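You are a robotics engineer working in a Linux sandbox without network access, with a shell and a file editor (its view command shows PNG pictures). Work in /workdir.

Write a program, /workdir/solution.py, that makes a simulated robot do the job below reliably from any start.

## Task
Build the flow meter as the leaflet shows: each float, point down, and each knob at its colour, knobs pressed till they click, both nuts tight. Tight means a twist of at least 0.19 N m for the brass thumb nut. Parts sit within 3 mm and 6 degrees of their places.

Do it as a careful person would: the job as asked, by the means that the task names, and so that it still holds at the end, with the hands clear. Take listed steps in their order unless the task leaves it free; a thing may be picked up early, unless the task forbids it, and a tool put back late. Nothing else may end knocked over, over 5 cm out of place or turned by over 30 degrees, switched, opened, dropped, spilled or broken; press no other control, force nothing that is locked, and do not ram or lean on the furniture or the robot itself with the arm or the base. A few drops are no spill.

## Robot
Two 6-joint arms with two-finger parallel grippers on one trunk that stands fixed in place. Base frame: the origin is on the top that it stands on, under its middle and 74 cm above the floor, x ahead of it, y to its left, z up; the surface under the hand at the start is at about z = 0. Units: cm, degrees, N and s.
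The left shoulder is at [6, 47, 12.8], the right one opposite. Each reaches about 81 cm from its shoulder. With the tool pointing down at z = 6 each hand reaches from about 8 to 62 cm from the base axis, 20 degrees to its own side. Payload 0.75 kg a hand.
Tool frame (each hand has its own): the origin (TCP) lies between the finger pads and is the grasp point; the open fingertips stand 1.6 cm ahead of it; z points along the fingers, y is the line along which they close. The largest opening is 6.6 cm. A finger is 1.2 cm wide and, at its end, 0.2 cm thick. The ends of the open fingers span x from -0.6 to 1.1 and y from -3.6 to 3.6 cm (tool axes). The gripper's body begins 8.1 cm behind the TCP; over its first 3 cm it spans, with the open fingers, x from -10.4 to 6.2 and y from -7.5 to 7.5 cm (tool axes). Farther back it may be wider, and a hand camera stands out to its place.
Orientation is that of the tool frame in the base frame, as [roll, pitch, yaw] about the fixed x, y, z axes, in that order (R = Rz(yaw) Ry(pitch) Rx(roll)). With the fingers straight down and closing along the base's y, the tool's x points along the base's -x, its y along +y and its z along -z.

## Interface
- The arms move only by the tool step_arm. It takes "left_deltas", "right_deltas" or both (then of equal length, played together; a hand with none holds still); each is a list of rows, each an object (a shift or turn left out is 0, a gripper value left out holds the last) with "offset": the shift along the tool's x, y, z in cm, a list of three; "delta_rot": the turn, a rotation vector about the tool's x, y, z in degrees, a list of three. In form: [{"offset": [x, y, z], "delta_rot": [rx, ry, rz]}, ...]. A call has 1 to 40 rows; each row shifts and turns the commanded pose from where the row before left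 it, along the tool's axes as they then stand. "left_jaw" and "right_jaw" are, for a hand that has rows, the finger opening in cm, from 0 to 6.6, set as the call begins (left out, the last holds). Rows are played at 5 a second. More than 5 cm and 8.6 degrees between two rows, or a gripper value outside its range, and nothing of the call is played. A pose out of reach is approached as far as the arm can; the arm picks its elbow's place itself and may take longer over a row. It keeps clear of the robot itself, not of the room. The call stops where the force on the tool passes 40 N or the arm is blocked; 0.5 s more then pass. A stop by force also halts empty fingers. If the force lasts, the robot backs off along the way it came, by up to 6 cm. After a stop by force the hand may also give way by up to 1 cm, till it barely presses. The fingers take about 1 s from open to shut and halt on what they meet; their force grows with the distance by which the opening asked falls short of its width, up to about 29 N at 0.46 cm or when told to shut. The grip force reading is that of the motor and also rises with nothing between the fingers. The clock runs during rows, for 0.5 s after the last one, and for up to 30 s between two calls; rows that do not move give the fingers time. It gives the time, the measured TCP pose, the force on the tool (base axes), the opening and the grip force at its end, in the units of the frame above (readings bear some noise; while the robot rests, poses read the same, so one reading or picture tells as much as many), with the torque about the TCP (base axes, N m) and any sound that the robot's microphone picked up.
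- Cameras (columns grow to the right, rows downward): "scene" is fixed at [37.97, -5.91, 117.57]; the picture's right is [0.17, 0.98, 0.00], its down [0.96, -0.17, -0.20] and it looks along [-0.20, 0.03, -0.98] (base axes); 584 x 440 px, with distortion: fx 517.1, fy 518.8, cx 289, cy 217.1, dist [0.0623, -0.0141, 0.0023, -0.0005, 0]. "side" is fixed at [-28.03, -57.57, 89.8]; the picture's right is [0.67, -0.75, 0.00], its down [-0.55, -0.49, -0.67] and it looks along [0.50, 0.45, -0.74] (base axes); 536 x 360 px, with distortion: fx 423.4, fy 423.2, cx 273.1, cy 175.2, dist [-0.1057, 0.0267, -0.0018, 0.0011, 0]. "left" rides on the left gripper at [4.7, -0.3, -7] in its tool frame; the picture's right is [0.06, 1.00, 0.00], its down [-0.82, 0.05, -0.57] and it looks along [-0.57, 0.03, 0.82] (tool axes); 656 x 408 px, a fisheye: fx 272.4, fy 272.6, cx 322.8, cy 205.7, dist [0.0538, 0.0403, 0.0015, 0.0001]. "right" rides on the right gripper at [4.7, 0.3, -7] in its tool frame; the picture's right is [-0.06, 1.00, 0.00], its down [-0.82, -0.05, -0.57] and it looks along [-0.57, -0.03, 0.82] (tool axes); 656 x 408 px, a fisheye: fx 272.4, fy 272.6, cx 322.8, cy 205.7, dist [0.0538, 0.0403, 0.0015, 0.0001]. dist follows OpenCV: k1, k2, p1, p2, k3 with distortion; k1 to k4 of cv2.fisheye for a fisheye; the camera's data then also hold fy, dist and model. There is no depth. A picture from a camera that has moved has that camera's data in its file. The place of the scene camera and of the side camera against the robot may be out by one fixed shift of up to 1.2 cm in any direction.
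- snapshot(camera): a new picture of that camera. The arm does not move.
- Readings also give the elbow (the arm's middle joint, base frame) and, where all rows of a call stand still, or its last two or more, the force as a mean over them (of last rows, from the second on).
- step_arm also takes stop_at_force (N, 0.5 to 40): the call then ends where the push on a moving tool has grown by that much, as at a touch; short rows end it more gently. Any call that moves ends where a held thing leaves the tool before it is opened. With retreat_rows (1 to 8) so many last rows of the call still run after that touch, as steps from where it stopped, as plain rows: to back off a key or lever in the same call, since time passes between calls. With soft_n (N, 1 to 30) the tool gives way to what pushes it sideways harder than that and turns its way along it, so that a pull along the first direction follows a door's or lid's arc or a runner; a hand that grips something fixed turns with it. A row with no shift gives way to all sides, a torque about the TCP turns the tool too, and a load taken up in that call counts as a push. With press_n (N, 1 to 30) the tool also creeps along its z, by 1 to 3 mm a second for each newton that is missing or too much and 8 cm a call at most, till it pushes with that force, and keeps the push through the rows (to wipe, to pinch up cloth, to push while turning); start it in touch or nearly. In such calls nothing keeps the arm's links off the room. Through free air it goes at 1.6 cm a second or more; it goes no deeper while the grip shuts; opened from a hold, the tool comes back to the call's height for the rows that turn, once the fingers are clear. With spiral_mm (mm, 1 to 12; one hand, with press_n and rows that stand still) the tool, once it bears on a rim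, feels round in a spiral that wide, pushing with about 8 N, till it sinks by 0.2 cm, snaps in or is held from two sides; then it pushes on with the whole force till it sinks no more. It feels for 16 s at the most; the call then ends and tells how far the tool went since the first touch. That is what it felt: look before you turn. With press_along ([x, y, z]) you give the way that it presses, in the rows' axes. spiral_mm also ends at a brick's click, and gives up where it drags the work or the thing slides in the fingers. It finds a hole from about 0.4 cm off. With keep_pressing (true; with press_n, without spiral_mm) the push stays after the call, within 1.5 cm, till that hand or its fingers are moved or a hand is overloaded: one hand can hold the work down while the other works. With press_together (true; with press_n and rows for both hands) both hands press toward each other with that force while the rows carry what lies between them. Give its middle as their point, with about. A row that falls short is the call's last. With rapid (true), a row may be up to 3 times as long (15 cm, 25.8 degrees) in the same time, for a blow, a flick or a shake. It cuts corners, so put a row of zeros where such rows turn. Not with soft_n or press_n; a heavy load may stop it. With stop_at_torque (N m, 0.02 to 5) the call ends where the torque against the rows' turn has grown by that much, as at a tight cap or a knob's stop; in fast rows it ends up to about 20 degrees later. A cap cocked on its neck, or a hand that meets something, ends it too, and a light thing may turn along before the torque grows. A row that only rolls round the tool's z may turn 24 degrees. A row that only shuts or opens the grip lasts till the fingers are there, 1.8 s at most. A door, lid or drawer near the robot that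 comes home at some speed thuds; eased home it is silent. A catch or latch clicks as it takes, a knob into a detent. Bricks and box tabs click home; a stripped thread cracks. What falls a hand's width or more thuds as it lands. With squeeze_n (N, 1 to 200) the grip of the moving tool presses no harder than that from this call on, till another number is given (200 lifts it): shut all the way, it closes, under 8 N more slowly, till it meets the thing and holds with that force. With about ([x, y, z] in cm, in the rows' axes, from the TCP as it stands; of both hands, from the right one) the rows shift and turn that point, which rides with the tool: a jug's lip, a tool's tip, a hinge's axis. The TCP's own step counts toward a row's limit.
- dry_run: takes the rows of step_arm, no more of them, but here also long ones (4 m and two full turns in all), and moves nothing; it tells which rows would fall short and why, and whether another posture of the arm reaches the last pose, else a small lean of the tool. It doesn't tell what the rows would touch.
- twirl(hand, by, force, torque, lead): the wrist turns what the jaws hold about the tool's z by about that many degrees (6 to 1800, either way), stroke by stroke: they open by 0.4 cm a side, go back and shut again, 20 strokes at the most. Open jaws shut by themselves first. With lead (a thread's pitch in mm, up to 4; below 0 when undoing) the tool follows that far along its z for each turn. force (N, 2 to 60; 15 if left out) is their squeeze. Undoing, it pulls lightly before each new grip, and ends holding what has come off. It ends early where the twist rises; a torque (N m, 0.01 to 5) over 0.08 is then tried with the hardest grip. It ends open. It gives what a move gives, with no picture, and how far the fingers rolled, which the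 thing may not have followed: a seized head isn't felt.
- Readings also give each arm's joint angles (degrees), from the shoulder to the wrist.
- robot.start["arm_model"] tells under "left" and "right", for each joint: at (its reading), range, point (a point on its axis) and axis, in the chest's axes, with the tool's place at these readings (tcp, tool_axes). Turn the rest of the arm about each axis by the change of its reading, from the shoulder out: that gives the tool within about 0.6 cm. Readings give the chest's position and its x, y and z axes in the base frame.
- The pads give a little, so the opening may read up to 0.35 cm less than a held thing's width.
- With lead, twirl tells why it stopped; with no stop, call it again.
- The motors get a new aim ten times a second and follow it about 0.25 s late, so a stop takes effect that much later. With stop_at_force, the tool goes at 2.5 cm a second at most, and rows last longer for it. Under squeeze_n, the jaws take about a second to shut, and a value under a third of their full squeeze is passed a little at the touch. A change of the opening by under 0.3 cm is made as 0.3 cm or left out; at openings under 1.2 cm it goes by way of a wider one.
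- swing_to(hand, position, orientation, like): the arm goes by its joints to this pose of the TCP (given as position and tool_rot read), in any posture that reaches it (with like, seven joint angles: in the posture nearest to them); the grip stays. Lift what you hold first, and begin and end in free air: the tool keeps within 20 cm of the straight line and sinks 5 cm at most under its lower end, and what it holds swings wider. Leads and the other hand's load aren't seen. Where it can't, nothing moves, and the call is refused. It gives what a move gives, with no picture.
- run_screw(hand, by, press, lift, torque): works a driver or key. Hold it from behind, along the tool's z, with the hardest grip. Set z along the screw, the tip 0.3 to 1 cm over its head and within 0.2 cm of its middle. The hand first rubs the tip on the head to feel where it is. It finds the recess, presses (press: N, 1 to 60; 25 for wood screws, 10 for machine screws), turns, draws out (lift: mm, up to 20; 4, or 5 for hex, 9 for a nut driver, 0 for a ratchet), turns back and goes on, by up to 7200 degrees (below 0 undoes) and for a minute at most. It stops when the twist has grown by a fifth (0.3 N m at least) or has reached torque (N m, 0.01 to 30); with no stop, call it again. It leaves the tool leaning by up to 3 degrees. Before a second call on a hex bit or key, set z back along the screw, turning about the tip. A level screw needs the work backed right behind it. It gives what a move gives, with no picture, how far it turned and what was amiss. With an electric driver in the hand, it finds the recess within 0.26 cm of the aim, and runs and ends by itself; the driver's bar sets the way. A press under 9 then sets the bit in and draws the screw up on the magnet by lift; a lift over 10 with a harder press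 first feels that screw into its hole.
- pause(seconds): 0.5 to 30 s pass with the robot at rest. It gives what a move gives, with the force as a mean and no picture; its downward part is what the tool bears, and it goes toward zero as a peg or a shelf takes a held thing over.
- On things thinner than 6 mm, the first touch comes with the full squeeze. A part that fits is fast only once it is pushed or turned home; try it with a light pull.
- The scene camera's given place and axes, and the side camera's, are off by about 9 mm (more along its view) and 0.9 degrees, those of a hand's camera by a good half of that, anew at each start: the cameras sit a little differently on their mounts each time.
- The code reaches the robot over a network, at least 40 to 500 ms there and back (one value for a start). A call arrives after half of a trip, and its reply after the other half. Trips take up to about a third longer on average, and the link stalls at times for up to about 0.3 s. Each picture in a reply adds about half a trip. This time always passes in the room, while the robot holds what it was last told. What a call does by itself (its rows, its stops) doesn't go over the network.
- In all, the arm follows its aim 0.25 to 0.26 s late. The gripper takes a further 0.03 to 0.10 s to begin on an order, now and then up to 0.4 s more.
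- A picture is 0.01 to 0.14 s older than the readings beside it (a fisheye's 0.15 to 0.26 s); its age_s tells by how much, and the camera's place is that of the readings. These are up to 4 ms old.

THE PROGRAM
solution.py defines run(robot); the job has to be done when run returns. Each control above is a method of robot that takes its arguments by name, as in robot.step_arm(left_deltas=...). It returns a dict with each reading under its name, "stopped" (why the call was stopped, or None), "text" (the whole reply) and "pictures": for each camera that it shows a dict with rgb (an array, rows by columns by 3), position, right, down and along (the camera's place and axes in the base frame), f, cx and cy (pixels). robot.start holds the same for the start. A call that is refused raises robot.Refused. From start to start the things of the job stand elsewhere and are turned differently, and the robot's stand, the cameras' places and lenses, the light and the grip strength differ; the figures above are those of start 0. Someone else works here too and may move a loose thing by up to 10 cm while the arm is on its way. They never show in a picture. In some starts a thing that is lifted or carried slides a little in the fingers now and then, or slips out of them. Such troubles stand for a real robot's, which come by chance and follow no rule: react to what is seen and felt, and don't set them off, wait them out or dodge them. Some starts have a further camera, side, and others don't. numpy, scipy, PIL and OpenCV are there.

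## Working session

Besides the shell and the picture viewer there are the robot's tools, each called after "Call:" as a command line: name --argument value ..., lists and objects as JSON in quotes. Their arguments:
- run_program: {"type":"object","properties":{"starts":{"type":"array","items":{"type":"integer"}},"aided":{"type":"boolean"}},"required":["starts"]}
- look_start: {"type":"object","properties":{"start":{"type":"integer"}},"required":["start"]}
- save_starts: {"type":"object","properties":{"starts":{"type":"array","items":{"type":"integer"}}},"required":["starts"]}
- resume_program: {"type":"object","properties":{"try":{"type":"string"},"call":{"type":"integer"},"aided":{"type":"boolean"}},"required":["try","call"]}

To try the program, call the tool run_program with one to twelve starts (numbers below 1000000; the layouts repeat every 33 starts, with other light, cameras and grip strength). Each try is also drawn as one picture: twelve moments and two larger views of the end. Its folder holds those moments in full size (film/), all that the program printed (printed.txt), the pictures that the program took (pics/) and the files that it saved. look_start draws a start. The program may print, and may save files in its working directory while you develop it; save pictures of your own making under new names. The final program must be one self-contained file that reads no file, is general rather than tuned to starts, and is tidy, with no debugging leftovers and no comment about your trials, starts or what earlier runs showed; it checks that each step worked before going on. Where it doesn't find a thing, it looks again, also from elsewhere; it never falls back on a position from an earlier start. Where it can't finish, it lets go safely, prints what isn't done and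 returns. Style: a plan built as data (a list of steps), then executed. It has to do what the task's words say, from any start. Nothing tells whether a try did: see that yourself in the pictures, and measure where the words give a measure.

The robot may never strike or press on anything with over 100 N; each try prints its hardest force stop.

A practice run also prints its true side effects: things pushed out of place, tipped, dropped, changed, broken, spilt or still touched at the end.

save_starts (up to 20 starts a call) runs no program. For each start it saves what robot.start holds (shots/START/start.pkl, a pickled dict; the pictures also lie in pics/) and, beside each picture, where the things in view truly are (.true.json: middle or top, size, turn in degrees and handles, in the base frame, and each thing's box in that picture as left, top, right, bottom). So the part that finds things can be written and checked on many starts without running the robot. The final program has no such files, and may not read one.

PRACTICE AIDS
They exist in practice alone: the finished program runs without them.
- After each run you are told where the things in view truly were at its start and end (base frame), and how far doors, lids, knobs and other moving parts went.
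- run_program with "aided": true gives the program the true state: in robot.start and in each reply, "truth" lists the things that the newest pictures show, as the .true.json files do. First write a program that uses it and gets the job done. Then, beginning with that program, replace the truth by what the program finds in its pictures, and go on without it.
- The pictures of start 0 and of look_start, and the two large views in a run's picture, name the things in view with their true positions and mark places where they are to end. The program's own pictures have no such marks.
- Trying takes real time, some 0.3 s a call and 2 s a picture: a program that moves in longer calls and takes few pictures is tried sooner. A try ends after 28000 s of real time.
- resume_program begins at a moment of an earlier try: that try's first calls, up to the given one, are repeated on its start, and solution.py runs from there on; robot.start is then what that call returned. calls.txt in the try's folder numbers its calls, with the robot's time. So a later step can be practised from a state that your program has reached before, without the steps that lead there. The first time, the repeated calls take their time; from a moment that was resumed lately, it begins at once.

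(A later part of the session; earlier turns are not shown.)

```bash
cd /workdir && cat src/35_shapes.py src/40_models.py src/45_fit.py src/50_search.py src/52_finder.py
```

```text
# ---------------------------------------------------------------- the things

# Weights of red, green and blue whose sum is higher inside an edge than outside; ANY takes any contrast.
ANY = np.zeros(3)
BRIGHT = np.array([0.3, 0.4, 0.3])
GREY = np.array([0.8, -1.4, 0.6])
PAINTS = {"red": np.array([1, -0.7, -0.3]), "yellow": np.array([0.5, 0.5, -1]), "blue": np.array([-0.8, -0.2, 1])}


def ring(x, y, z, radius, paint, count=20):
    """Samples of an edge, in rows of point, tangent, outward direction and paint."""
    out = turn(Z, (np.arange(count) + 0.5) * 360 / count) @ X
    return np.hstack([(x, y, z) + radius * out, np.cross(Z, out), out, np.tile(paint, (count, 1))])


def band(z, radius, count):
    """Samples of both edges of a thin dark line round a turned part."""
    edges = [ring(0, 0, z + 0.04 * side, radius, -BRIGHT, count) for side in (1, -1)]
    edges[0][:, 6:9], edges[1][:, 6:9] = Z, -Z
    return np.vstack(edges)


def line(a, b, outward, paint, count):
    along = np.subtract(b, a)
    points = a + along * (np.arange(count)[:, None] + 0.5) / count
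    return np.hstack([points, np.tile([*unit(along), *outward, *paint], (count, 1))])


def rectangle(x0, x1, y0, y1, z, paint, corner=0.3, spacing=0.7):
    across, along = int((x1 - x0) / spacing) + 1, int((y1 - y0) / spacing) + 1
    return np.vstack(
        [line((x, y0 + corner, z), (x, y1 - corner, z), s * X, paint, along) for x, s in ((x0, -1), (x1, 1))]
        + [line((x0 + corner, y, z), (x1 - corner, y, z), s * Y, paint, across) for y, s in ((y0, -1), (y1, 1))])


@dataclass(eq=False)
class Shape:
    """What a thing fills, and the edges that show it.

    A part also has a paint that sets its outline off, a tint by which it is
    searched for, and holds: the points at which the pads may take it. A
    turned part has a profile of (z, radius) points; the others are blocks.
    """
    name: str
    solids: list
    edges: np.ndarray = field(default_factory=lambda: np.zeros((0, 12)))
    paint: np.ndarray = None
    tint: str = None
    holds: tuple = ()
    profile: np.ndarray = None
    is_clear: bool = False

    @property
    def height(self):
        return max(solid[2] + solid[5] for solid in self.solids)

    @property
    def width(self):
        return 2 * max(solid[3] for solid in self.solids)

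    @property
    def is_round(self):
        return self.profile is not None

    @property
    def middle(self):
        return self.height / 2 * Z

    @cached_property
    def lying(self):
        """The poses in which the part can rest on its side, with its middle over the origin."""
        z, r = self.profile.T if self.is_round else ((0, self.height), (self.width / 2,) * 2)
        corners = np.float32([*zip(z, r), *zip(z, np.negative(r))])
        hull = cv2.convexHull(corners)[:, 0]
        poses = []
        for a, b in zip(hull, np.roll(hull, -1, 0)):
            axial, radial = unit(b - a)[::-1] * [1, -1]
            if norm(b - a) > 0.8 and radial > 0.5:
                R = turn(Y, np.degrees(np.arccos(-axial)))
                poses.append(pose(-(R @ self.middle) * [1, 1, 0] + (axial * a[0] + radial * a[1]) * Z, R))
        return poses

    def outline(self, eye):
        """The edge samples that face an eye at this point of the thing's frame."""
        edges = self.edges
        if not self.is_clear:
            edges = edges[~hidden(Solids([(pose(), self.solids)]), edges[:, :3], eye, -0.04)]
        if self.paint is None:
            return edges
        if not self.is_round:
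            return np.vstack([edges, self.block_edges(eye)])
        rim = self.silhouette(eye)
        beside = rim[:, :3] + 0.08 * rim[:, 6:9]
        ray = beside[:, None] + unit(beside - eye)[:, None] * np.arange(-5, 5, 0.1)[:, None]
        radius = np.interp(ray[..., 2], *self.profile.T, left=-1, right=-1)
        return np.vstack([edges, rim[~(norm(ray[..., :2], axis=-1) < radius).any(1)]])

    def block_edges(self, eye):
        middle, half, axes = np.array(self.solids[0][:3]), np.array(self.solids[0][3:6]), np.eye(3)
        rows = [np.zeros((0, 12))]
        for a, b in itertools.combinations(range(3), 2):
            along = max(half[3 - a - b] - 0.4, 0.05) * axes[3 - a - b]
            for s, t in itertools.product((1, -1), repeat=2):
                faces_seen = int(s * (eye - middle)[a] > half[a]) + int(t * (eye - middle)[b] > half[b])
                if faces_seen == 1 or faces_seen and self.paint is ANY:
                    out = s * axes[a] + t * axes[b]
                    corner = middle + half * out
                    rows.append(line(corner - along, corner + along, out, self.paint, int(4 * along.max()) + 1))
        return np.vstack(rows)

    def silhouette(self, eye):
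        z, r = np.vstack([(self.profile[0, 0], 0), self.profile, (self.profile[-1, 0], 0)]).T
        normals = unit(np.stack([np.diff(z), -np.diff(r)], -1))
        bearing, far = np.degrees(np.arctan2(eye[1], eye[0])), np.hypot(*eye[:2]) + 1e-6
        rows = []
        for k, (radial, axial) in enumerate(normals):
            cosine = (r[k] - axial * (eye[2] - z[k]) / max(radial, 1e-9)) / far
            if radial > 0.1 and abs(cosine) < 1:
                for side in (1, -1):
                    out = turn(Z, bearing + side * np.degrees(np.arccos(cosine))) @ X
                    rows.append(line(r[k] * out + z[k] * Z, r[k + 1] * out + z[k + 1] * Z, radial * out + axial * Z,
                                     self.paint, int(3.5 * (z[k + 1] - z[k]) ** 0.8) + 1))
            if k:
                corner = ring(0, 0, z[k], r[k], self.paint, int(10 + 22 * r[k]))
                faces = [n[0] * corner[:, 6:9] + n[1] * Z for n in normals[k - 1:k + 1]]
                facing = [(face * (eye - corner[:, :3])).sum(1) for face in faces]
                corner[:, 6:9] = unit(faces[0] * np.abs(facing[1])[:, None] + faces[1] * np.abs(facing[0])[:, None])
                rows.append(corner[facing[0] * facing[1] < 0])
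        return np.vstack(rows)


def hidden(solids, points, eye, margin):
    """Whether solids, grown by the margin, stand between the points and the eye."""
    if not len(points):
        return np.zeros(0, bool)
    steps = np.append(np.arange(0.3 + 3 * max(margin, 0), 6, 0.25), np.arange(6, 22, 0.45))
    ray = eye - points
    steps = np.minimum(steps, norm(ray, axis=1, keepdims=True))
    return (solids.distance(points[:, None] + unit(ray)[:, None] * steps[..., None], 1.0) < margin).any(1)


def turned(name, profile, paint, tint, holds, edges=(), is_clear=False):
    walls = zip(profile, profile[1:])
    solids = [post(0, 0, max(r0, r1), z0, z1) for (z0, r0), (z1, r1) in walls if z1 > z0]
    edges = np.vstack([np.zeros((0, 12)), *edges])
    return Shape(name, solids, edges, paint, tint, tuple((0, 0, z) for z in holds), np.array(profile, float), is_clear)


@dataclass(eq=False)
class Thing:
    shape: Shape
    pose: np.ndarray
    state: str = "fixed"  # or, of a part: racked, loose, held, released (on its seat, unchecked), placed, missing

    @property
    def middle(self):
        return apply(self.pose, self.shape.middle)


def solids_of(things):
    return Solids([(thing.pose, thing.shape.solids) for thing in things])


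COLOUR_Y = {"red": 4.6, "yellow": 0.0, "blue": -4.6}
DECK, KNOB_DECK, KNOB_X, SLOT_X, ROD_Y, ROD_TOP = 3.5, 2.515, -4.2, 1.73, 8.6, 15.05
WHITE = GREY + BRIGHT

METER = Shape(
    "meter",
    [block(-6.7, 3.4, -11.85, 11.85, 0, 0.6), block(-2, 2.8, -9.8, 9.8, 0, DECK), block(-6.2, -2, -7.2, 7.2, 0, KNOB_DECK)]
    + [post(KNOB_X, y, 0.3, KNOB_DECK, DECK + 0.5) for y in COLOUR_Y.values()]
    + [block(2.8, 5.0, y - 0.4, y + 0.4, 1.3, 2.5) for y in COLOUR_Y.values()]
    + [post(0, y, 0.3, DECK, ROD_TOP) for y in (ROD_Y, -ROD_Y)],
    np.vstack(
        [ring(KNOB_X, y, KNOB_DECK, radius, side * PAINTS[colour])
         for colour, y in COLOUR_Y.items() for radius, side in ((1.482, 1), (1.093, -1))]
        + [ring(0, y, DECK, 1.421, PAINTS[colour]) for colour, y in COLOUR_Y.items()]
        + [rectangle(-2, 2.805, -9.778, 9.778, DECK, BRIGHT),
           line((-6.183, -6.8, KNOB_DECK), (-6.183, 6.8, KNOB_DECK), -X, BRIGHT, 20)]
        + [line((-5.9, s * 7.16, KNOB_DECK), (-2.6, s * 7.16, KNOB_DECK), s * Y, BRIGHT, 6) for s in (1, -1)]))
METER_BLOCKS = Shape("meter without its foot plate", METER.solids[1:])

FINGERS = Shape("open fingers", [], np.vstack([
    line(np.multiply(a, mirror), np.multiply(b, mirror), np.multiply(outward, mirror), -BRIGHT, count)
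    for mirror in ((1, 1, 1), (1, -1, 1)) for a, b, outward, count in (
        ((0.70, 3.293, 1.5), (0.01, 3.290, 1.5), (0, -1, 0.3), 8),
        ((0.926, 3.658, 1.2), (1.544, 4.906, -1.8), (1, 0.3, 0.3), 18),
        ((-0.218, 3.321, 1.2), (-1.933, 3.800, -3.5), (-0.3, -1, 0), 18))]))

LEAFLET = Shape("leaflet", [block(0.55 * z - 0.2, 18, -21.4, 21.4, z, z + 3) for z in range(0, 27, 3)])

TUBE_RACK = Shape("tube rack", [block(-7.8, 2.2, -8.2, 8.2, 0, 2.4, 0.6)], np.vstack(
    [rectangle(-7.81, 2.21, -8.21, 8.21, 2.4, WHITE, 0.8)]
    + [ring(-5.8, y, 2.4, 0.685, -BRIGHT, 14) for y in (5.5, 0, -5.5)]))
SLEEVE_RACK = Shape("sleeve rack", [block(-5, 5, -10.4, 10.4, 0, 2.2, 0.6)], np.vstack(
    [rectangle(-5.01, 5.01, -10.42, 10.42, 2.2, WHITE, 0.8)]
    + [ring(-3.22, y, 2.2, 0.7, -BRIGHT, 14) for y in (4.4, 0, -4.4)]))

KNOBS = {colour: turned(colour + " knob", [(0, 1), (1.66, 1), (1.8, 0.86)], paint, colour, [1.1])
         for colour, paint in PAINTS.items()}
FLOATS = {colour: turned(colour + " float", [(0, 0.23), (0.5, 0.625), (2.13, 0.625), (2.2, 0.58)], paint, colour, [1.85])
          for colour, paint in PAINTS.items()}
STOPPER = turned("stopper", [(0, 0.67), (0.85, 0.67), (0.85, 1.15), (1.7, 1.15), (1.7, 0.43), (4.15, 0.42), (4.6, 0.32)],
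                 WHITE, "light", [1.4, 3.3])
NUT = turned("nut", [(0, 0.57), (0.45, 0.57), (0.45, 0.97), (1.4, 0.97)], PAINTS["yellow"], "yellow", [1.0],
             [ring(0, 0, 1.4, 0.32, -BRIGHT, 16), ring(0, 0, 1.4, 0.97, PAINTS["yellow"], 30)])
SLEEVE = turned("sleeve", [(0, 0.65), (8.5, 0.65)], ANY, "light", [7.2], [ring(0, 0, 8.5, 0.31, -BRIGHT, 12)])
TUBE = turned("tube", [(0, 1), (9, 1)], ANY, "light", [7.6],
              [band(4.5, 1.02, 10), band(7, 1.02, 24), ring(0, 0, 9, 0.71, -BRIGHT, 20)], is_clear=True)
PLATE = Shape("backing plate", [block(-0.2, 0.2, -7, 7, 0, 9.4)], paint=ANY, tint="light",
              holds=tuple((0, side * y, 8.75) for side in (1, -1) for y in (1.2, 1.6, 2.2, 3.1)))
BAR = Shape("head bar", [block(-2.2, 2.2, -9.8, 9.8, 0, 1.6)],
            np.vstack([ring(0, y, 1.6, 0.54, -BRIGHT, 12) for y in COLOUR_Y.values()]
                      + [ring(0, y, 1.6, 0.37, -BRIGHT, 10) for y in (ROD_Y, -ROD_Y)]),
            -BRIGHT, "dark", ((0, 0, 1.0),))

# What the racks always hold, and the holes in which a small part may stand.
RACKED = {TUBE_RACK: [(TUBE, flat(0, y, 0.6)) for y in (5.5, 0, -5.5)],
          SLEEVE_RACK: [(SLEEVE, flat(0, y, 0.65)) for y in (8.8, -8.8)] + [(PLATE, flat(3.8, 0, 0.6))]}
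HOLES = {TUBE_RACK: [(shape, flat(-5.8, y, 1.5)) for y in (5.5, 0, -5.5) for shape in FLOATS.values()],
         SLEEVE_RACK: [(STOPPER, flat(-3.2, y, 1.35)) for y in (4.4, 0, -4.4)]}
LOOSE = [*KNOBS.values(), *FLOATS.values(), STOPPER, STOPPER, STOPPER, NUT, NUT]


# ---------------------------------------------------------------- fitting edges to pictures

@dataclass
class Fit:
    pose: np.ndarray
    information: np.ndarray
    support: float
    count: float

    @property
    def score(self):
        """The share of the edges that were found, less where they are few."""
        return self.support * self.count / (self.count + 10)


UNSEEN = Fit(pose(), np.zeros((6, 6)), 0.0, 0.0)


def play_of(shift, turns, frame=pose()):
    """How far a thing may be off along and about the axes of a frame that rides on it, as a 6 x 6 matrix."""
    R = frame[:3, :3]
    carried = np.block([[R, np.radians(np.cross(frame[:3, 3], R.T).T)], [0 * R, R]])
    return carried * np.maximum(np.concatenate([np.broadcast_to(shift, 3), np.broadcast_to(turns, 3)]), 0.005)


def visible_edges(shape, where, view, hiders=None):
    to_camera = inverse(view.camera) @ where
    edges = shape.outline(inverse(to_camera)[:3, 3])
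    points = apply(to_camera, edges[:, :3])
    keep = view.within(view.pixels(points)) & (points[:, 2] > 0)
    edges, points = edges[keep], points[keep]
    if view.arm and shape is not FINGERS:
        edges = edges[~view.behind_fingers(points, 0.03)]
    if hiders is not None:
        edges = edges[~hidden(hiders, apply(where, edges[:, :3]), view.camera[:3, 3], 0.05)]
    return edges


def edge_pixels(edges, to_camera, view):
    """The samples' pixels, and the outward normals of their edges in the picture."""
    uv, ahead, out = (view.pixels(apply(to_camera, edges[:, :3] + 0.01 * step))
                      for step in (0, edges[:, 3:6], edges[:, 6:9]))
    normal = unit(ahead - uv)[:, ::-1] * [-1, 1]
    return uv, normal * np.sign((normal * (out - uv)).sum(1))[:, None]


def contrast(inside_less_outside, paint):
    any_kind = ~paint.any(-1)
    return np.where(any_kind, 0.6 * norm(inside_less_outside, axis=-1), (inside_less_outside * paint).sum(-1))


def find_edges(view, uv, normal, paint, reach):
    """How far along each normal an edge lies, and a weight for its strength."""
    steps = np.arange(-reach - 2, reach + 2.01, 0.25)
    image = view.rgb.astype(np.float32)
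    colours = sum(sample(image, (uv + k * normal[:, ::-1] * [-1, 1])[:, None] + steps[:, None] * normal[:, None],
                         cv2.INTER_CUBIC) for k in (-1, 0, 1)) / 3
    slope = contrast(-4 * ndimage.gaussian_filter1d(colours, 2.6, axis=1, order=1, mode="nearest"), paint[:, None])
    before, here, after, steps = slope[:, :-2], slope[:, 1:-1], slope[:, 2:], steps[1:-1]
    peak = (here > before) & (here >= after) & (here > 0) & (np.abs(steps) <= reach)
    best = np.where(peak, np.sqrt(np.abs(here)) * np.exp(-0.5 * (steps / reach)**2), -1).argmax(1)
    a, b, c, found = (values[np.arange(len(uv)), best] for values in (before, here, after, peak))
    offset = steps[best] + np.where(found, 0.125 * (a - c) / np.minimum(a - 2 * b + c, -1e-9), 0)
    grain = np.sqrt(np.where(paint.any(1), (paint @ view.grain * paint).sum(1), 0.36 * view.grain.trace()))
    return offset, found * np.clip((b - 2 * grain - 0.7) / (3 * grain + 2), 0, 1)


def refine(shape, start, sights, guess, spread, reaches):
    """Moves a pose till its edges lie on those of the pictures.

    Blur makes all edges seem a little farther in or out, which is a seventh unknown.
    """
    where, prior = start, np.diag([0, 0, 0, 0, 0, 0, 60.0])
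    prior[:6, :6] = np.linalg.inv(spread @ spread.T)
    for reach in reaches:
        slopes, offsets, strengths = [], [], []
        for view, camera, edges in sights:
            to_camera = inverse(camera) @ where
            uv, normal = edge_pixels(edges, to_camera, view)
            offset, strength = find_edges(view, uv, normal, edges[:, 9:], reach)
            moved = view.pixels(apply(to_camera, edges[:, None, :3] + 1e-3 * np.eye(3))) - uv[:, None]
            slope = 1e3 * (moved * normal[:, None]).sum(-1)
            slopes.append(np.column_stack([slope, np.radians(np.cross(edges[:, :3], slope)), np.ones(len(uv))]))
            offsets.append(offset)
            strengths.append(strength * view.within(uv))
        J, offset, strength = np.vstack(slopes), np.concatenate(offsets), np.concatenate(strengths)
        astray, step = np.append(twist_of(inverse(guess) @ where), 0), np.zeros(7)
        for width in (0.8, 0.6, 0.45, 0.4, 0.4):
            weight = strength / (1 + ((offset - J @ step) / (width * reach))**2)**2
            information = J.T @ (J * weight[:, None])
            step = np.linalg.solve(information + prior, J.T @ (weight * offset) - prior @ astray)
        where = where @ twist(step[:6])
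    agreement = strength / (1 + ((offset - J @ step) / 1.2)**2)**2
    shared = np.outer(information[6, :6], information[6, :6]) / (information[6, 6] + prior[6, 6])
    return Fit(where, information[:6, :6] - shared, agreement.mean(), agreement.sum())


def likely_poses(sights, guess, spread, tries):
    """Poses round the guess, best first, with the share of their edges that have contrast in the pictures."""
    steps = np.random.default_rng(0).normal(0, 1, (tries, 6))
    steps[0] = 0
    poses = guess @ twist(steps @ spread.T)
    scores = np.zeros(tries)
    for view, camera, edges in sights:
        edges = edges[::len(edges) // 90 + 1]
        normal = edge_pixels(edges, inverse(camera) @ guess, view)[1]
        uv = view.pixels(apply(inverse(camera) @ poses, edges[:, :3]))
        inside, outside = (sample(view.blurred, uv + side * normal).astype(np.float32) for side in (-1.8, 1.8))
        step = np.maximum(contrast(inside - outside, edges[:, 9:]), 0)
        scores += (np.tanh(step / 30) * view.within(uv)).mean(1) / len(sights)
    order = np.argsort(-scores)
    return poses[order], scores[order]


def sights_of(shape, where, views, hiders):
    sights = [(view, view.camera, visible_edges(shape, where, view, hiders)) for view in views]
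    return [sight for sight in sights if len(sight[2]) > 3]


def fit(shape, guess, views, spread, hiders=None, tries=0):
    """The pose of a thing, known beforehand within a spread (see play_of)."""
    sights = sights_of(shape, guess, views, hiders)
    if not sights:
        return UNSEEN
    starts = [guess, *likely_poses(sights, guess, spread, tries)[0][:3]] if tries else [guess]
    best = max((refine(shape, start, sights, guess, spread, (5, 3, 2)) for start in starts), key=lambda f: f.count)
    sights = sights_of(shape, best.pose, views, hiders)
    return refine(shape, best.pose, sights, guess, spread, (2.5, 1.6, 1.6)) if sights else UNSEEN


# ---------------------------------------------------------------- searching the table

CELL = 0.3
CELL_X, CELL_Y = np.arange(-8, 62, CELL), np.arange(-64, 64, CELL)
HUES = {"red": (0.9, -0.12), "yellow": (0.18, -1.05), "blue": (-0.47, 0.51)}


def table_cells(z, stride=1):
    return np.stack(np.meshgrid(CELL_X[::stride], CELL_Y[::stride], [z], indexing="ij"), -1)[:, :, 0]


def sight_mask(view):
    """The pixels that show the room rather than the arm's own fingers."""
    height, width = view.rgb.shape[:2]
    mask = np.uint8(view.within(np.stack(np.meshgrid(np.arange(width), np.arange(height)), -1)))
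    if view.arm:
        levels = np.arange(FINGERTIP + 0.15, -7.5, -0.35)
        low, high, inner, outer = finger_section(levels)
        for side in (1, -1):
            corners = [np.stack([x, side * (view.opening / 2 + y), levels], -1)
                       for x in (low - 0.1, high + 0.1) for y in (inner - 0.1, outer + 0.1)]
            uv = view.pixels(apply(inverse(view.arm.mount), np.stack(corners, 1)))
            for a, b in zip(uv, uv[1:]):
                cv2.fillConvexPoly(mask, cv2.convexHull(np.vstack([a, b]).astype(np.int32)), 0)
    return mask


def covered(view, things):
    """The pixels that these things may fill."""
    mask = np.zeros(view.rgb.shape[:2], np.uint8)
    steps = np.stack(grid((-1, 0, 1), (-1, -0.5, 0, 0.5, 1), (-1, 1)), -1)
    for thing in things:
        for solid in np.array(thing.shape.solids):
            points = apply(inverse(view.camera) @ thing.pose, solid[:3] + steps * (solid[3:6] + 0.2))
            points = points[unit(points)[:, 2] > -0.1]
            if len(points) > 2:
                cv2.fillConvexPoly(mask, cv2.convexHull(view.pixels(points).astype(np.int32)), 1)
    return mask > 0


def tints(view, mask):
    """Maps from 0 to 255 of how red, yellow, blue, light, dark and bare the pixels are, judged against the mat."""
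    logs = np.log(cv2.GaussianBlur(view.rgb.astype(np.float32), (0, 0), 0.6) + 4)
    colours = np.dstack([logs[..., 0] - logs[..., 1], logs[..., 2] - logs[..., 1], logs[..., 1]])
    uv = view.project(table_cells(0, 4))
    mat = sample(colours, uv)[(sample(mask, uv, cv2.INTER_NEAREST) > 0) & view.within(uv)]
    mat = mat[mat[:, 2] > np.percentile(mat[:, 2], 15)]
    green = -mat[:, 0] - mat[:, 1]
    a, b, light = np.moveaxis(colours - np.median(mat[green > np.percentile(green, 55)], 0), -1, 0)
    maps = {}
    for colour, (u, v) in HUES.items():
        along, across = (a - 0.17) * u + (b - 0.12) * v, np.abs((a - 0.17) * v - (b - 0.12) * u)
        maps[colour] = np.clip((along - across) / (u * u + v * v) / 0.35, 0, 1) * (light > -1.7)
    greyish = np.clip((a + 0.5 * b) / 0.1 - 0.5, 0, 1)
    maps["light"] = greyish * np.clip(2.2 - np.hypot(a - 0.19, b - 0.06) / 0.09, 0, 1) * np.clip(light / 0.25 + 1.8, 0, 1)
    maps["dark"] = np.clip((-light - 0.3) / 0.2, 0, 1) * np.clip(3 - np.hypot(a - 0.17, b - 0.12) / 0.08, 0, 1)
    maps["bare"] = np.clip(2 - np.hypot(a, 0.6 * b) / 0.06, 0, 1)
    return {name: np.uint8(255 * values) for name, values in maps.items()}


class Map:
    """The tints of several pictures, laid over each other on level planes."""

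    def __init__(self, views):
        self.views = views
        self.masks = [sight_mask(view) for view in views]
        self.tints = [tints(view, mask) for view, mask in zip(views, self.masks)]

    def leave_out(self, things):
        for view, mask in zip(self.views, self.masks):
            mask[covered(view, things)] = 0

    def layers(self, z, *names):
        totals, weights = 0.0, 0.01
        for view, maps, mask in zip(self.views, self.tints, self.masks):
            points = apply(inverse(view.camera), table_cells(z)).astype(np.float32)
            uv = view.pixels(points)
            weight = sample(mask, uv, cv2.INTER_NEAREST) * (view.camera[2, 3] / norm(points, axis=-1))**4
            totals, weights = totals + weight * np.array([sample(maps[name], uv) for name in names]), weights + weight
        return (totals / weights / 255).astype(np.float32)

    def meter(self):
        """Finds the meter by its six coloured rings."""
        r = CELL * np.hypot(*np.mgrid[-8:9, -8:9])
        band, around = np.exp(-((r - 1.3) / 0.25)**2), (r > 1.9) & (r < 2.3)
        kernel = band / band.sum() - around / around.sum()
        marks = [(np.sqrt(np.clip(cv2.filter2D(layer, -1, kernel), 0, 0.5)), x, y, 1 / 4.2)
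                 for x, z in ((0, DECK), (KNOB_X, KNOB_DECK))
                 for layer, y in zip(self.layers(z, *COLOUR_Y), COLOUR_Y.values())]
        return best_places(marks, np.arange(-180, 180, 3))[0]

    def leaflet(self):
        """Finds the leaflet, which faces the robot, by where the mat ends at its foot."""
        bare = cv2.GaussianBlur(self.layers(0, "bare")[0], (0, 0), 1.0)
        marks = [(bare, x, y, -0.1 * x) for y in np.linspace(-20, 20, 17) for x in (-0.6, 0.6)]
        marks += [(bare, x, side * y, weight) for side in (1, -1) for x, y, weight in ((1, 22.5, 0.15), (1, 20, -0.15))]
        return best_places(marks, np.arange(-40, 41, 1.0))[0]

    def slab(self, shape, tint):
        """The likeliest poses of a rack or the bar, going by its flat top."""
        x, y, _, half_x, half_y = shape.solids[0][:5]
        top = cv2.GaussianBlur(self.layers(shape.height, tint)[0], (0, 0), 1.5)
        rim = rectangle(-half_x, half_x, -half_y, half_y, 0, ANY, spacing=2.8)
        marks = [(top, *(edge[:2] + out * edge[6:8]), weight / len(rim))
                 for edge in rim for out, weight in ((-0.7, 1.0), (0.9, -0.7))]
        return [middle @ flat(0, 0, 0, yaw) @ pose((-x, -y, 0))
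                for middle in best_places(marks, np.arange(-90, 90, 3), 3) for yaw in (0, 180)]

    def tint_inside(self, shape, where, views, hiders):
        """How much of a part's tint the pictures have just within its outline, from 0 to 1."""
        values = [0.0]
        for view, camera, edges in sights_of(shape, where, views, hiders):
            uv, normal = edge_pixels(edges, inverse(camera) @ where, view)
            values += list(sample(self.tints[self.views.index(view)][shape.tint], uv - 2 * normal) / 255)
        return np.mean(values)

    def blobs(self, tint, count):
        """The places of the strongest small patches of a tint."""
        layer = self.layers(1.3, tint)[0]
        patch = cv2.GaussianBlur(layer, (0, 0), 1.6) - 0.8 * cv2.GaussianBlur(layer, (0, 0), 7)
        return [np.array([CELL_X[i], CELL_Y[j], 0]) for i, j in peaks(patch, 1.2, count) if patch[i, j] > 0.1]


def peaks(scores, apart, count):
    """The cells of the highest scores that are each the highest within a distance."""
    i, j = np.nonzero(scores == ndimage.maximum_filter(scores, 2 * int(apart / CELL) + 1))
    return [(i[k], j[k]) for k in np.argsort(-scores[i, j])[:count]]


def best_places(marks, yaws, count=1):
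    """The poses at which marks (a layer, x, y and a weight each) sum highest."""
    size, pad = (len(CELL_X), len(CELL_Y)), 90
    padded = {id(layer): np.pad(layer, pad, mode="edge") for layer, *_ in marks}
    scores, turns = np.full(size, -np.inf), np.zeros(size)
    for yaw in yaws:
        R = turn(Z, yaw)[:2, :2]
        total = np.zeros(size, np.float32)
        for layer, x, y, weight in marks:
            i, j = np.rint(R @ (x, y) / CELL).astype(int) + pad
            total += np.float32(weight) * padded[id(layer)][i:i + size[0], j:j + size[1]]
        turns[total > scores] = yaw
        scores = np.maximum(scores, total)
    return [flat(CELL_X[i], CELL_Y[j], 0, turns[i, j]) for i, j in peaks(scores, 3, count)]


# ---------------------------------------------------------------- finding the parts

def resting_play(shape, where, shift, turns):
    """How far a part that rests on something may be off: along the table, and about the vertical."""
    upright = where[2, 2] > 0.99
    rocking = 0.3 if upright else turns / 2
    yawing = 0 if shape.is_round and upright else turns
    return play_of((shift, shift, 0.06), (rocking, rocking, yawing), pose(shape.middle, where[:3, :3].T))


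def best_fit(shape, guesses, views, hiders, shift=0.45, turns=12):
    """The best fit of a resting part, begun from the most promising of these poses."""
    promise = []
    for guess in guesses:
        sights = sights_of(shape, guess, views, hiders)
        if sights:
            poses, scores = likely_poses(sights, guess, resting_play(shape, guess, shift, turns), 250)
            promise.append((scores[0], poses[0]))
    fits = [fit(shape, where, views, resting_play(shape, where, shift / 2, turns / 2), hiders)
            for _, where in sorted(promise, key=lambda pair: -pair[0])[:1 + len(guesses) // 8]]
    return max(fits, key=lambda found: found.score, default=UNSEEN)


def find_parts(survey, shapes, standing, seats):
    """Poses for as many of these shapes as the pictures show, apart from the things known to stand there."""
    hiders = solids_of(standing)
    sought = [shape.tint for shape in shapes]
    spots = {tint: survey.blobs(tint, 4 + sought.count(tint)) for tint in set(sought)}
    options = []

    def consider(shape, guesses, **leeway):
        views = nearest_views(survey.views, apply(guesses[0], shape.middle), 3)
        found = best_fit(shape, guesses, views, hiders, **leeway)
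        if found.support > 0.55 and survey.tint_inside(shape, found.pose, views, hiders) > 0.35:
            options.append((shape, found))

    def choose():
        chosen, wanted = [], list(shapes)
        for shape, found in sorted(options, key=lambda option: -option[1].score * (6 + option[1].pose[2, 2])):
            thing = Thing(shape, found.pose, "loose")
            if shape in wanted and all(norm(thing.middle - other.middle) > 1.2 for other, _ in chosen):
                chosen.append((thing, found))
                wanted.remove(shape)
        return chosen

    holes = [(shape, rack.pose @ hole) for rack in standing for shape, hole in HOLES.get(rack.shape, ())]
    for shape in dict.fromkeys(shapes):
        for where in (where for kind, where in [*holes, *seats] if kind is shape):
            consider(shape, [where], shift=0.1)
        for spot in spots[shape.tint]:
            consider(shape, [pose(spot + floor_at(spot, standing) * Z)])
    sure = [thing for thing, found in choose() if found.support > 0.68]
    for shape in dict.fromkeys(shapes):
        if sum(thing.shape is shape for thing in sure) < shapes.count(shape):
            for spot in spots[shape.tint]:
                if all(norm((thing.middle - spot)[:2]) > 1.2 for thing in sure):
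                    consider(shape, [flat(*spot[:2], floor_at(spot, standing), yaw) @ rest
                                     for rest in shape.lying for yaw in range(0, 360, 30)], shift=0.6)
    return choose()


def floor_at(spot, standing):
    """The height of the top on which a part at this spot would rest."""
    heights = np.arange(0.05, 4, 0.1)
    return 0.1 * np.sum(solids_of(standing).distance(spot * [1, 1, 0] + heights[:, None] * Z, 1.0) < 0)
```

```bash
cd /workdir && cat src/20_arm.py src/30_space.py; cat src/25_view.py | sed -n 1,91p
```

```text
# ---------------------------------------------------------------- the arms

UPPER_ARM, FOREARM, HAND = np.array([6.0, 0.0, 30.0]), 30.0, 20.0
JOINT_LOW = np.array([-165, -95, 22, -110, 14, -170.0])
JOINT_HIGH = np.array([165, 66, 165, 110, 122, 170.0])
SLACK = np.array([0.2, 0.5, 0.3, 0.12, 0.17, 0.22])  # how far friction holds each joint behind its aim
STIFFNESS = np.array([43, 265, 227, 10.4, 37, 10.4])  # N m for each radian
ROLL = np.eye(6)[5]
WIDE_OPEN = 6.6


class Arm:
    """One arm with its gripper and camera.

    The joints' readings are off by constant offsets, and the shoulder is not
    quite where it is said to be; the calibration finds both. joints and pose
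    are the corrected ones, and so are all goals.
    """

    def __init__(self, robot, side):
        self.robot, self.side = robot, side
        start = robot.start
        self.shoulder = np.add(start["arm_model"][side]["point"][1], start["chest position"])
        self.outward = np.sign(self.shoulder[1])
        self.offsets, self.misplaced, self.sag = np.zeros(6), pose(), np.zeros(6)
        self.sounds = []
        self.read(start)
        self.given_mount = inverse(self.reading) @ camera_pose(start["pictures"][side])
        self.mount, self.seen_mount = self.given_mount, None
        self.command = self.reading
        self.jaw = self.opening
        self.load = None

    def links(self, q):
        """The elbow's and the wrist's places and the tool's pose at these joint angles."""
        q = np.moveaxis(np.asarray(q, float), -1, 0)
        upper = turn(Z, q[0]) @ turn(Y, q[1])
        fore = upper @ turn(Y, q[2] - 90)
        tool = fore @ turn(X, q[3]) @ turn(Y, q[4]) @ turn(X, q[5]) @ turn(Y, 90)
        elbow = self.shoulder + upper @ UPPER_ARM
        wrist = elbow + FOREARM * fore[..., 0]
        tool = pose(wrist + HAND * tool[..., 2], tool)
        return apply(self.misplaced, elbow), apply(self.misplaced, wrist), self.misplaced @ tool

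    def tool_at(self, q):
        return self.links(q)[2]

    def joints_for(self, tool, spare=0.05):
        """Joint angles, elbow up, for tool poses; NaN where the arm has not this much length to spare."""
        tool = inverse(self.misplaced) @ tool
        x, y, z = np.moveaxis(tool[..., :3, 3] - HAND * tool[..., :3, 2] - self.shoulder, -1, 0)
        far, upper = np.sqrt(x * x + y * y + z * z), norm(UPPER_ARM)
        short = far > upper + FOREARM - spare
        at_shoulder = np.arccos(np.clip((upper**2 + far**2 - FOREARM**2) / (2 * upper * far), -1, 1))
        at_elbow = np.arccos(np.clip((upper**2 + FOREARM**2 - far**2) / (2 * upper * FOREARM), -1, 1))
        crank = np.arctan2(UPPER_ARM[0], UPPER_ARM[2])
        a, b, c = np.degrees([np.arctan2(y, x), np.arctan2(np.hypot(x, y), z) - at_shoulder - crank,
                              np.pi - at_elbow + crank])
        M = np.swapaxes(turn(Z, a) @ turn(Y, b + c - 90), -1, -2) @ tool[..., :3, :3] @ turn(Y, -90)
        d, e, f = np.degrees([np.arctan2(M[..., 1, 0], -M[..., 2, 0]), np.arccos(np.clip(M[..., 0, 0], -1, 1)),
                              np.arctan2(M[..., 0, 1], M[..., 0, 2])])
        return np.where(short[..., None], np.nan, np.stack([a, b, c, d, e, f], -1))

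    def leeway(self, q):
        """How far joint angles are from the nearest end of their range; below 0 out of reach."""
        return np.nan_to_num(np.minimum(q - JOINT_LOW, JOINT_HIGH - q).min(-1), nan=-99)

    def read(self, reply):
        side = self.side
        R = Rotation.from_euler("xyz", reply[side + "_tool_rot"], degrees=True).as_matrix()
        self.reading = pose(reply[side + "_position"], R)
        self.opening = reply[side + "_grip_width"]
        self.reply = reply
        self.sounds += [line for line in reply["text"].splitlines() if line.startswith("heard")]

    def corrected(self, reading):
        """The true joint angles at a pose as the robot reads it."""
        return self.joints_for(self.misplaced @ reading, -np.inf) + self.offsets

    def as_read(self, q):
        return inverse(self.misplaced) @ self.tool_at(np.asarray(q) - self.offsets)

    @property
    def joints(self):
        return self.corrected(self.reading)

    @property
    def pose(self):
        return self.tool_at(self.joints)

    def divide(self, path, step, angle, eased=False):
        """The path from its first set of joint angles on, in legs of at most this step and angle."""
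        legs = []
        for a, b in zip(path, path[1:]):
            poses = self.tool_at(np.linspace(a, b, 7))
            moves = 6 * twist_of(inverse(poses[:-1]) @ poses[1:])
            count = max(norm(moves[:, :3], axis=1).max() / step, norm(moves[:, 3:], axis=1).max() / angle,
                        np.abs(b - a).max() / angle)
            parts = np.linspace(0, 1, int(1.5 * count + 3 if eased else count + 2))[1:, None]
            legs += list(a + (b - a) * (parts**2 * (3 - 2 * parts) if eased else parts))
        return np.array(legs)

    def rows(self, poses):
        """Rows that lead through these poses, to two decimals as the robot takes them, and the pose at their end."""
        rows, here = [], self.command
        for goal in poses:
            step = np.round(twist_of(inverse(here) @ goal), 2)
            rows.append({"offset": step[:3].tolist(), "delta_rot": step[3:].tolist()})
            here = here @ twist(step)
        return {self.side + "_deltas": rows}, here

    def can_reach(self, path):
        """Whether the robot itself finds that the arm can take these joint angles in turn."""
        return "fall short" not in self.robot.dry_run(**self.rows(self.as_read(path))[0])["text"]

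    def send(self, goals, jaw=None, **options):
        """Plays a row for each pose, given as the robot reads it. Only a call with options may end early."""
        settings = dict(options)
        if jaw is not None:
            self.jaw = settings[self.side + "_jaw"] = float(np.clip(jaw, 0, WIDE_OPEN))
        for first in range(0, len(goals), 40):
            rows, end = self.rows(goals[first:first + 40])
            self.read(self.robot.step_arm(**rows, **settings))
            why = self.reply["stopped"] or ("out of reach" if "out of reach" in self.reply["text"] else None)
            self.command = self.reading if why else end
            if why and not options:
                raise Trouble(f"the {self.side} arm stopped: {why}")

    def play(self, aims, jaw=None, **options):
        """Aims at each set of joint angles in turn."""
        self.send(self.as_read(self.divide([self.corrected(self.command), *aims], 4.5, 8.0)), jaw, **options)

    def roll(self, by):
        """Turns the wrist alone; gives the twist (N m) that is read against a clockwise turn."""
        self.send(self.command @ pose(R=turn(Z, np.linspace(0, by, int(abs(by) / 20) + 2)[1:])))
        return self.reply[self.side + "_wrist_torque"][2]

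    def follow(self, path, jaw=None, eased=False, learn=0.7):
        """Moves through joint angles, aiming beyond them by what each joint sags and sticks."""
        path = self.divide([self.joints, *path], 3.5, 6.5, eased)
        heading = np.clip(np.diff(path, axis=0, prepend=[self.joints]) / 0.05, -1, 1)
        self.play(path + self.sag + SLACK * heading, jaw)
        self.sag = np.clip(self.sag + learn * np.abs(heading[-1]) * (path[-1] - self.joints), -2, 2)

    def slide(self, goal, step=0.8, **options):
        """Moves the tool on a straight line to a pose."""
        count = int(norm(goal[:3, 3] - self.pose[:3, 3]) / step) + 1
        path = self.joints_for(between(self.pose, goal, np.linspace(0, 1, count + 1)[1:]))
        if not np.isfinite(path).all():
            raise Trouble(f"the {self.side} arm is too short")
        self.follow(path, **options)

    def settle(self, goal, tolerance, point=(0, 0, 1), tries=8):
        """Brings a point of the tool level with and over its place at the goal.

        Each try backs off a little and comes down again, so that friction
        holds every joint from the side from which it goes on.
        """
        q, lower = self.joints_for(np.array([goal, shifted(goal, -0.5 * Z)]))
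        if not np.isfinite(q).all():
            raise Trouble(f"the {self.side} arm is too short")
        down = np.where(lower - q < -0.01, -1, 1)
        back = q - down * [0.3, 0.6, 0.7, 0.4, 0.5, 0.4]
        sag, heights = self.sag, []
        for count in range(tries):
            miss = apply(self.pose, point) - apply(goal, point)
            heights.append(miss[2])
            if norm(miss * [1, 1, 0.5]) < tolerance * (1 + 0.1 * count):
                return
            if count > 2 and min(heights[-3:]) > 0.28:
                self.sag = sag
                raise Trouble(f"something is in the {self.side} hand's way")
            self.follow([back, q - 0.2 * down, q], learn=0.6)

    def push(self, force, point, sink=0.0):
        """Aims each joint beyond its angle by as much as makes a point of the tool bear with a force (N)."""
        q = self.joints
        levers = (apply(self.tool_at(q + 0.01 * np.eye(6)), point) - apply(self.pose, point)) / np.radians(0.01)
        beyond = np.degrees(0.01 * levers @ force / STIFFNESS)
        lower = np.nan_to_num(self.joints_for(shifted(self.pose, -sink * Z)) - q)
        beyond += lower + SLACK * np.clip((beyond + lower) / 0.2, -1, 1)
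        self.play(np.linspace(self.corrected(self.command), q + self.sag + beyond, 4)[1:])

    def grip(self, jaw):
        self.send([self.command], jaw)

    def rest(self, seconds=0.5):
        self.read(self.robot.pause(seconds=seconds))


def camera_pose(picture):
    axes = np.array([picture["right"], picture["down"], picture["along"]], float).T
    return pose(picture["position"], Rotation.from_matrix(axes).as_matrix())


# ---------------------------------------------------------------- free space

def block(x0, x1, y0, y1, z0, z1, corner=0.0):
    """A solid as its middle, its half sizes and the radius of its upright corners."""
    return [(x0 + x1) / 2, (y0 + y1) / 2, (z0 + z1) / 2, (x1 - x0) / 2, (y1 - y0) / 2, (z1 - z0) / 2, corner]


def post(x, y, radius, z0, z1):
    return block(x - radius, x + radius, y - radius, y + radius, z0, z1, radius)


class Solids:
    """Solids at their poses, given as pairs of a pose and a list of solids."""

    def __init__(self, groups):
        listed = [(where, solid) for where, solids in groups for solid in solids]
        sizes = np.array([solid for _, solid in listed], np.float32).reshape(-1, 7)
        frames = np.array([where for where, _ in listed]).reshape(-1, 4, 4) @ pose(sizes[:, :3])
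        self.into, self.half, self.corner = inverse(frames).astype(np.float32), sizes[:, 3:6], sizes[:, 6]
        extent = (np.abs(frames[:, :3, :3]) @ self.half[..., None])[..., 0]
        self.low, self.high = frames[:, :3, 3] - extent, frames[:, :3, 3] + extent

    def distance(self, points, limit):
        """From each point to the nearest solid: below 0 inside one, and the limit at most."""
        P = np.ascontiguousarray(points.reshape(-1, 3).T, np.float32)
        nearest = np.full(P.shape[1], limit, np.float32)
        near = ((self.low - limit < P.max(1)) & (self.high + limit > P.min(1))).all(1)
        for k in np.flatnonzero(near):
            x, y, z = np.abs(self.into[k, :3, :3] @ P + self.into[k, :3, 3:]) - self.half[k, :, None]
            side = outside(x + self.corner[k], y + self.corner[k]) - self.corner[k]
            np.minimum(nearest, outside(side, z), out=nearest)
        return nearest.reshape(points.shape[:-1])


def outside(a, b):
    return np.sqrt(np.maximum(a, 0)**2 + np.maximum(b, 0)**2) + np.minimum(np.maximum(a, b), 0)


FINGERTIP = 1.6


def finger_section(z):
    """A finger at this z of the tool: its ends in x, and how far its two faces lie outside the opening."""
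    back = FINGERTIP - z
    return (np.maximum(-0.12 - 0.365 * back, -2.7), np.minimum(0.86 + 0.21 * back, 2.4),
            0.1 * back, np.minimum(0.23 + 0.41 * back, 2.9))


def finger_balls():
    balls = []
    for z in (1.47, 1.2, 0.85, 0.4, -0.15, -0.8, -1.6, -2.6, -3.8, -5.2, -6.8):
        low, high, inner, outer = finger_section(z)
        low, radius = min(low, -0.6), (outer - inner) / 2
        count = int(np.clip(np.ceil((high - low) / radius / 2), 2, 5))
        balls += [(x, inner + radius, z, radius) for x in np.linspace(low + radius, high - radius, count)]
    return np.array(balls)


FINGER_BALLS = finger_balls()
BODY_BALLS = np.array(
    [(x, y, -9.9, 2.0) for x in (-2.3, 0.8) for y in (-6, -3, 0, 3, 6)]
    + [(4.7, y, -8.4, 2.0) for y in (-0.8, 0.8)]
    + [(x, y, z, 2.4) for x, z in ((-5.5, -12.5), (-8.8, -11.3), (-9.0, -14)) for y in (-1.2, 1.2)]
    + [(0, 0, z, 3.8) for z in (-13.5, -17, -20.5)])

COARSE_HAND = np.array([(0, 0, -2, 4.5), (0, -4, -9, 4.5), (0, 4, -9, 4.5), (-7, 0, -12, 4.5), (0, 0, -17, 4.5)])


def hand_balls(opening):
    """Balls (x, y, z, radius) in the tool's frame that fill the gripper."""
    finger = FINGER_BALLS + [0, opening / 2, 0, 0]
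    return np.vstack([finger, finger * [1, -1, 1, 1], BODY_BALLS])


def filling(shape, where):
    """Balls that fill a thing at this pose."""
    balls = []
    for solid in np.array(shape.solids):
        radius = max(solid[3:6].min(), min(solid[3:5].min(), 1.2), 0.5)
        spans = np.maximum(solid[3:6] - 0.7 * radius, 0) * (solid[3:6] > 1.01 * radius)
        steps = grid(*(np.linspace(-span, span, int(np.ceil(1.1 * span / max(radius, 0.9))) + 1) for span in spans))
        balls += [(*apply(where, solid[:3] + step), radius) for step in zip(*steps)]
    return np.array(balls)


def arm_balls(arm, q, balls):
    """The middles and radii of the tool's balls, and of some along the arm, at these joint angles."""
    elbow, wrist, tool = arm.links(q)
    along = np.array([0.0, 0.2, 0.4, 0.6, 0.8])[:, None]
    forearm = elbow[..., None, :] + along * (wrist - elbow)[..., None, :]
    middles = np.concatenate([apply(tool, balls[:, :3]), forearm], -2)
    return middles, np.append(balls[:, 3], [5.0, 4.5, 4.0, 3.5, 3.5])


def room_at_foot(arm, q):
    """How far the hand is from the drum round the arm's foot, out of which the robot keeps its open fingers."""
    balls = hand_balls(WIDE_OPEN)
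    x, y, z = np.moveaxis(apply(arm.as_read(q), balls[:, :3]) - arm.shoulder * [1, 1, 0], -1, 0)
    return (outside(np.hypot(x, y) - 11.1, z - 9.2) - balls[:, 3]).min(-1)


class Space:
    """The room that one arm has among solids, with these balls riding on its tool."""

    WEIGHTS = np.array([1.0, 1.0, 0.7, 0.4, 0.45, 0.25])

    def __init__(self, arm, solids, balls):
        self.arm, self.solids, self.balls = arm, solids, balls

    def clearance(self, q):
        """The smallest gap at each set of joint angles, up to 3 cm; far below 0 out of reach."""
        q = np.asarray(q)
        gaps = np.full(q.shape[:-1], -9.0)
        valid = np.isfinite(q).all(-1)
        if valid.any():
            middles, radii = arm_balls(self.arm, q[valid], self.balls)
            gaps[valid] = np.minimum((self.solids.distance(middles, 8.0) - radii).min(-1), room_at_foot(self.arm, q[valid]))
        return np.minimum(gaps, 3.0)

    def route(self, start, goal, margin=1.8):
        """Joint angles that lead from start to goal with this gap, or with less near ends that have less."""
        ends, end_gaps = self.arm.tool_at([start, goal])[:, :3, 3], self.clearance([start, goal])

        def surplus(q):
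            away = norm(self.arm.tool_at(q)[:, None, :3, 3] - ends, axis=-1)
            return self.clearance(q) - np.minimum((end_gaps - 0.2 + 0.15 * away).min(-1), margin)

        def passable(a, b):
            return surplus(np.linspace(a, b, int(norm((b - a) * self.WEIGHTS) / 1.0) + 2)).min() >= 0

        if passable(start, goal):
            return [goal]
        chance = np.random.default_rng(0)
        level = self.arm.tool_at(np.linspace(start, goal, 5))
        raised = self.arm.joints_for(np.vstack([shifted(level, rise * Z) for rise in (2, 4, 7, 10, 14)]))
        for spread, count in ((0, 0), (8, 300), (16, 300), (30, 500)):
            along = np.clip(chance.uniform(-0.2, 1.2, (count, 1)), 0, 1)
            nodes = np.vstack([raised, start + along * (goal - start) + chance.normal(0, spread, (count, 6))])
            nodes = nodes[self.arm.leeway(nodes) > 0]
            nodes = np.vstack([start, goal, nodes[surplus(nodes) > 0.3][:110]])
            lengths = norm((nodes[:, None] - nodes) * self.WEIGHTS, axis=-1) + 3
            free = set()
            for _ in range(250):
                came_from = dijkstra(lengths, indices=1, return_predecessors=True)[1]
                if came_from[0] < 0:
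                    break
                way = [0]
                while way[-1] != 1:
                    way.append(came_from[way[-1]])
                for a, b in zip(way, way[1:]):
                    if (a, b) not in free and not passable(nodes[a], nodes[b]):
                        lengths[a, b] = lengths[b, a] = 0
                        break
                    free.add((a, b))
                else:
                    return list(nodes[way[1:]])
        raise Trouble(f"the {self.arm.side} arm finds no free way")


# ---------------------------------------------------------------- pictures

class View:
    """One picture, with the arm that carried the camera, if any."""

    def __init__(self, picture, arm=None):
        self.lens, self.arm = picture, arm
        self.rgb = picture["rgb"]
        self.given, self.known = camera_pose(picture), (None, None)
        if arm:
            self.read_joints, self.opening = arm.joints - arm.offsets, arm.opening

    @cached_property
    def grain(self):
        """The covariance of the colours' slope from pixel to pixel where the picture is plain."""
        image = cv2.blur(cv2.GaussianBlur(self.rgb.astype(np.float32), (0, 0), 0.65), (1, 3))
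        slopes = np.gradient(image, axis=1)[::3, ::3][self.rgb[::3, ::3, 1] > 60]
        size = norm(slopes, axis=1)
        return np.cov(slopes[size < 2.5 * np.median(size)].T)

    @cached_property
    def blurred(self):
        return cv2.GaussianBlur(self.rgb, (0, 0), 1.0)

    @property
    def tool(self):
        if self.known[0] is not self.arm.offsets:
            self.known = self.arm.offsets, self.arm.tool_at(self.read_joints + self.arm.offsets)
        return self.known[1]

    @property
    def camera(self):
        return self.tool @ self.arm.mount if self.arm else self.given

    def pixels(self, points):
        """Where points, given in the camera's frame, lie in the picture."""
        x, y, z = np.moveaxis(points, -1, 0)
        k = [float(value) for value in self.lens["dist"]]
        if self.lens["model"] == "fisheye":
            r = np.hypot(x, y) + 1e-9
            t = np.minimum(np.arctan2(r, z), 1.7)
            scale = t * (1 + t * t * (k[0] + t * t * (k[1] + t * t * (k[2] + t * t * k[3])))) / r
            a, b = x * scale, y * scale
        else:
            x, y = np.clip(x / np.maximum(z, 1e-3), -1.2, 1.2), np.clip(y / np.maximum(z, 1e-3), -1.2, 1.2)
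            r2 = x * x + y * y
            scale = np.polyval([k[4], k[1], k[0], 1], r2)
            a = x * scale + 2 * k[2] * x * y + k[3] * (r2 + 2 * x * x)
            b = y * scale + 2 * k[3] * x * y + k[2] * (r2 + 2 * y * y)
        return np.stack([self.lens["f"] * a + self.lens["cx"], self.lens["fy"] * b + self.lens["cy"]], -1)

    def project(self, points):
        return self.pixels(apply(inverse(self.camera), points))

    def within(self, uv, border=4):
        """Whether pixels lie in the picture and, for a fisheye, in its lit circle."""
        height, width = self.rgb.shape[:2]
        u, v = np.moveaxis(uv, -1, 0)
        inside = (u > border) & (u < width - 1 - border) & (v > border) & (v < height - 1 - border)
        if self.lens["model"] == "fisheye":
            inside &= np.hypot(u - self.lens["cx"], v - self.lens["cy"]) < 1.12 * self.lens["f"]
        return inside

    def behind_fingers(self, points, margin):
        """Whether the arm's own fingers hide points given in the camera's frame."""
        far = norm(points, axis=-1, keepdims=True)
        steps = np.minimum(np.arange(2.0, 13.0, 0.2), far - 0.15)
        x, y, z = np.moveaxis(apply(self.arm.mount, (points / far)[..., None, :] * steps[..., None]), -1, 0)
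        low, high, inner, outer = finger_section(z)
        y = np.abs(y) - self.opening / 2
        return ((z < FINGERTIP + margin) & (x > low - margin) & (x < high + margin)
                & (y > inner - margin) & (y < outer + margin)).any(-1)


def nearest_views(views, point, count):
    """The views that show a point largest and most centrally."""
    def drawback(view):
        ray = apply(inverse(view.camera), point)
        blocked = not view.within(view.pixels(ray), 12) or view.behind_fingers(ray[None], 0.1)[0]
        return norm(ray) * (2 - unit(ray)[2]) + 100 * blocked

    return sorted(views, key=drawback)[:count]


def sample(image, uv, how=cv2.INTER_LINEAR):
    """The image's values at pixels of any shape."""
    rows = uv.astype(np.float32).reshape(-1, uv.shape[-2], 2)
    values = cv2.remap(image, rows, None, how, borderMode=cv2.BORDER_REPLICATE)
    return values.reshape(uv.shape[:-1] + image.shape[2:])
```

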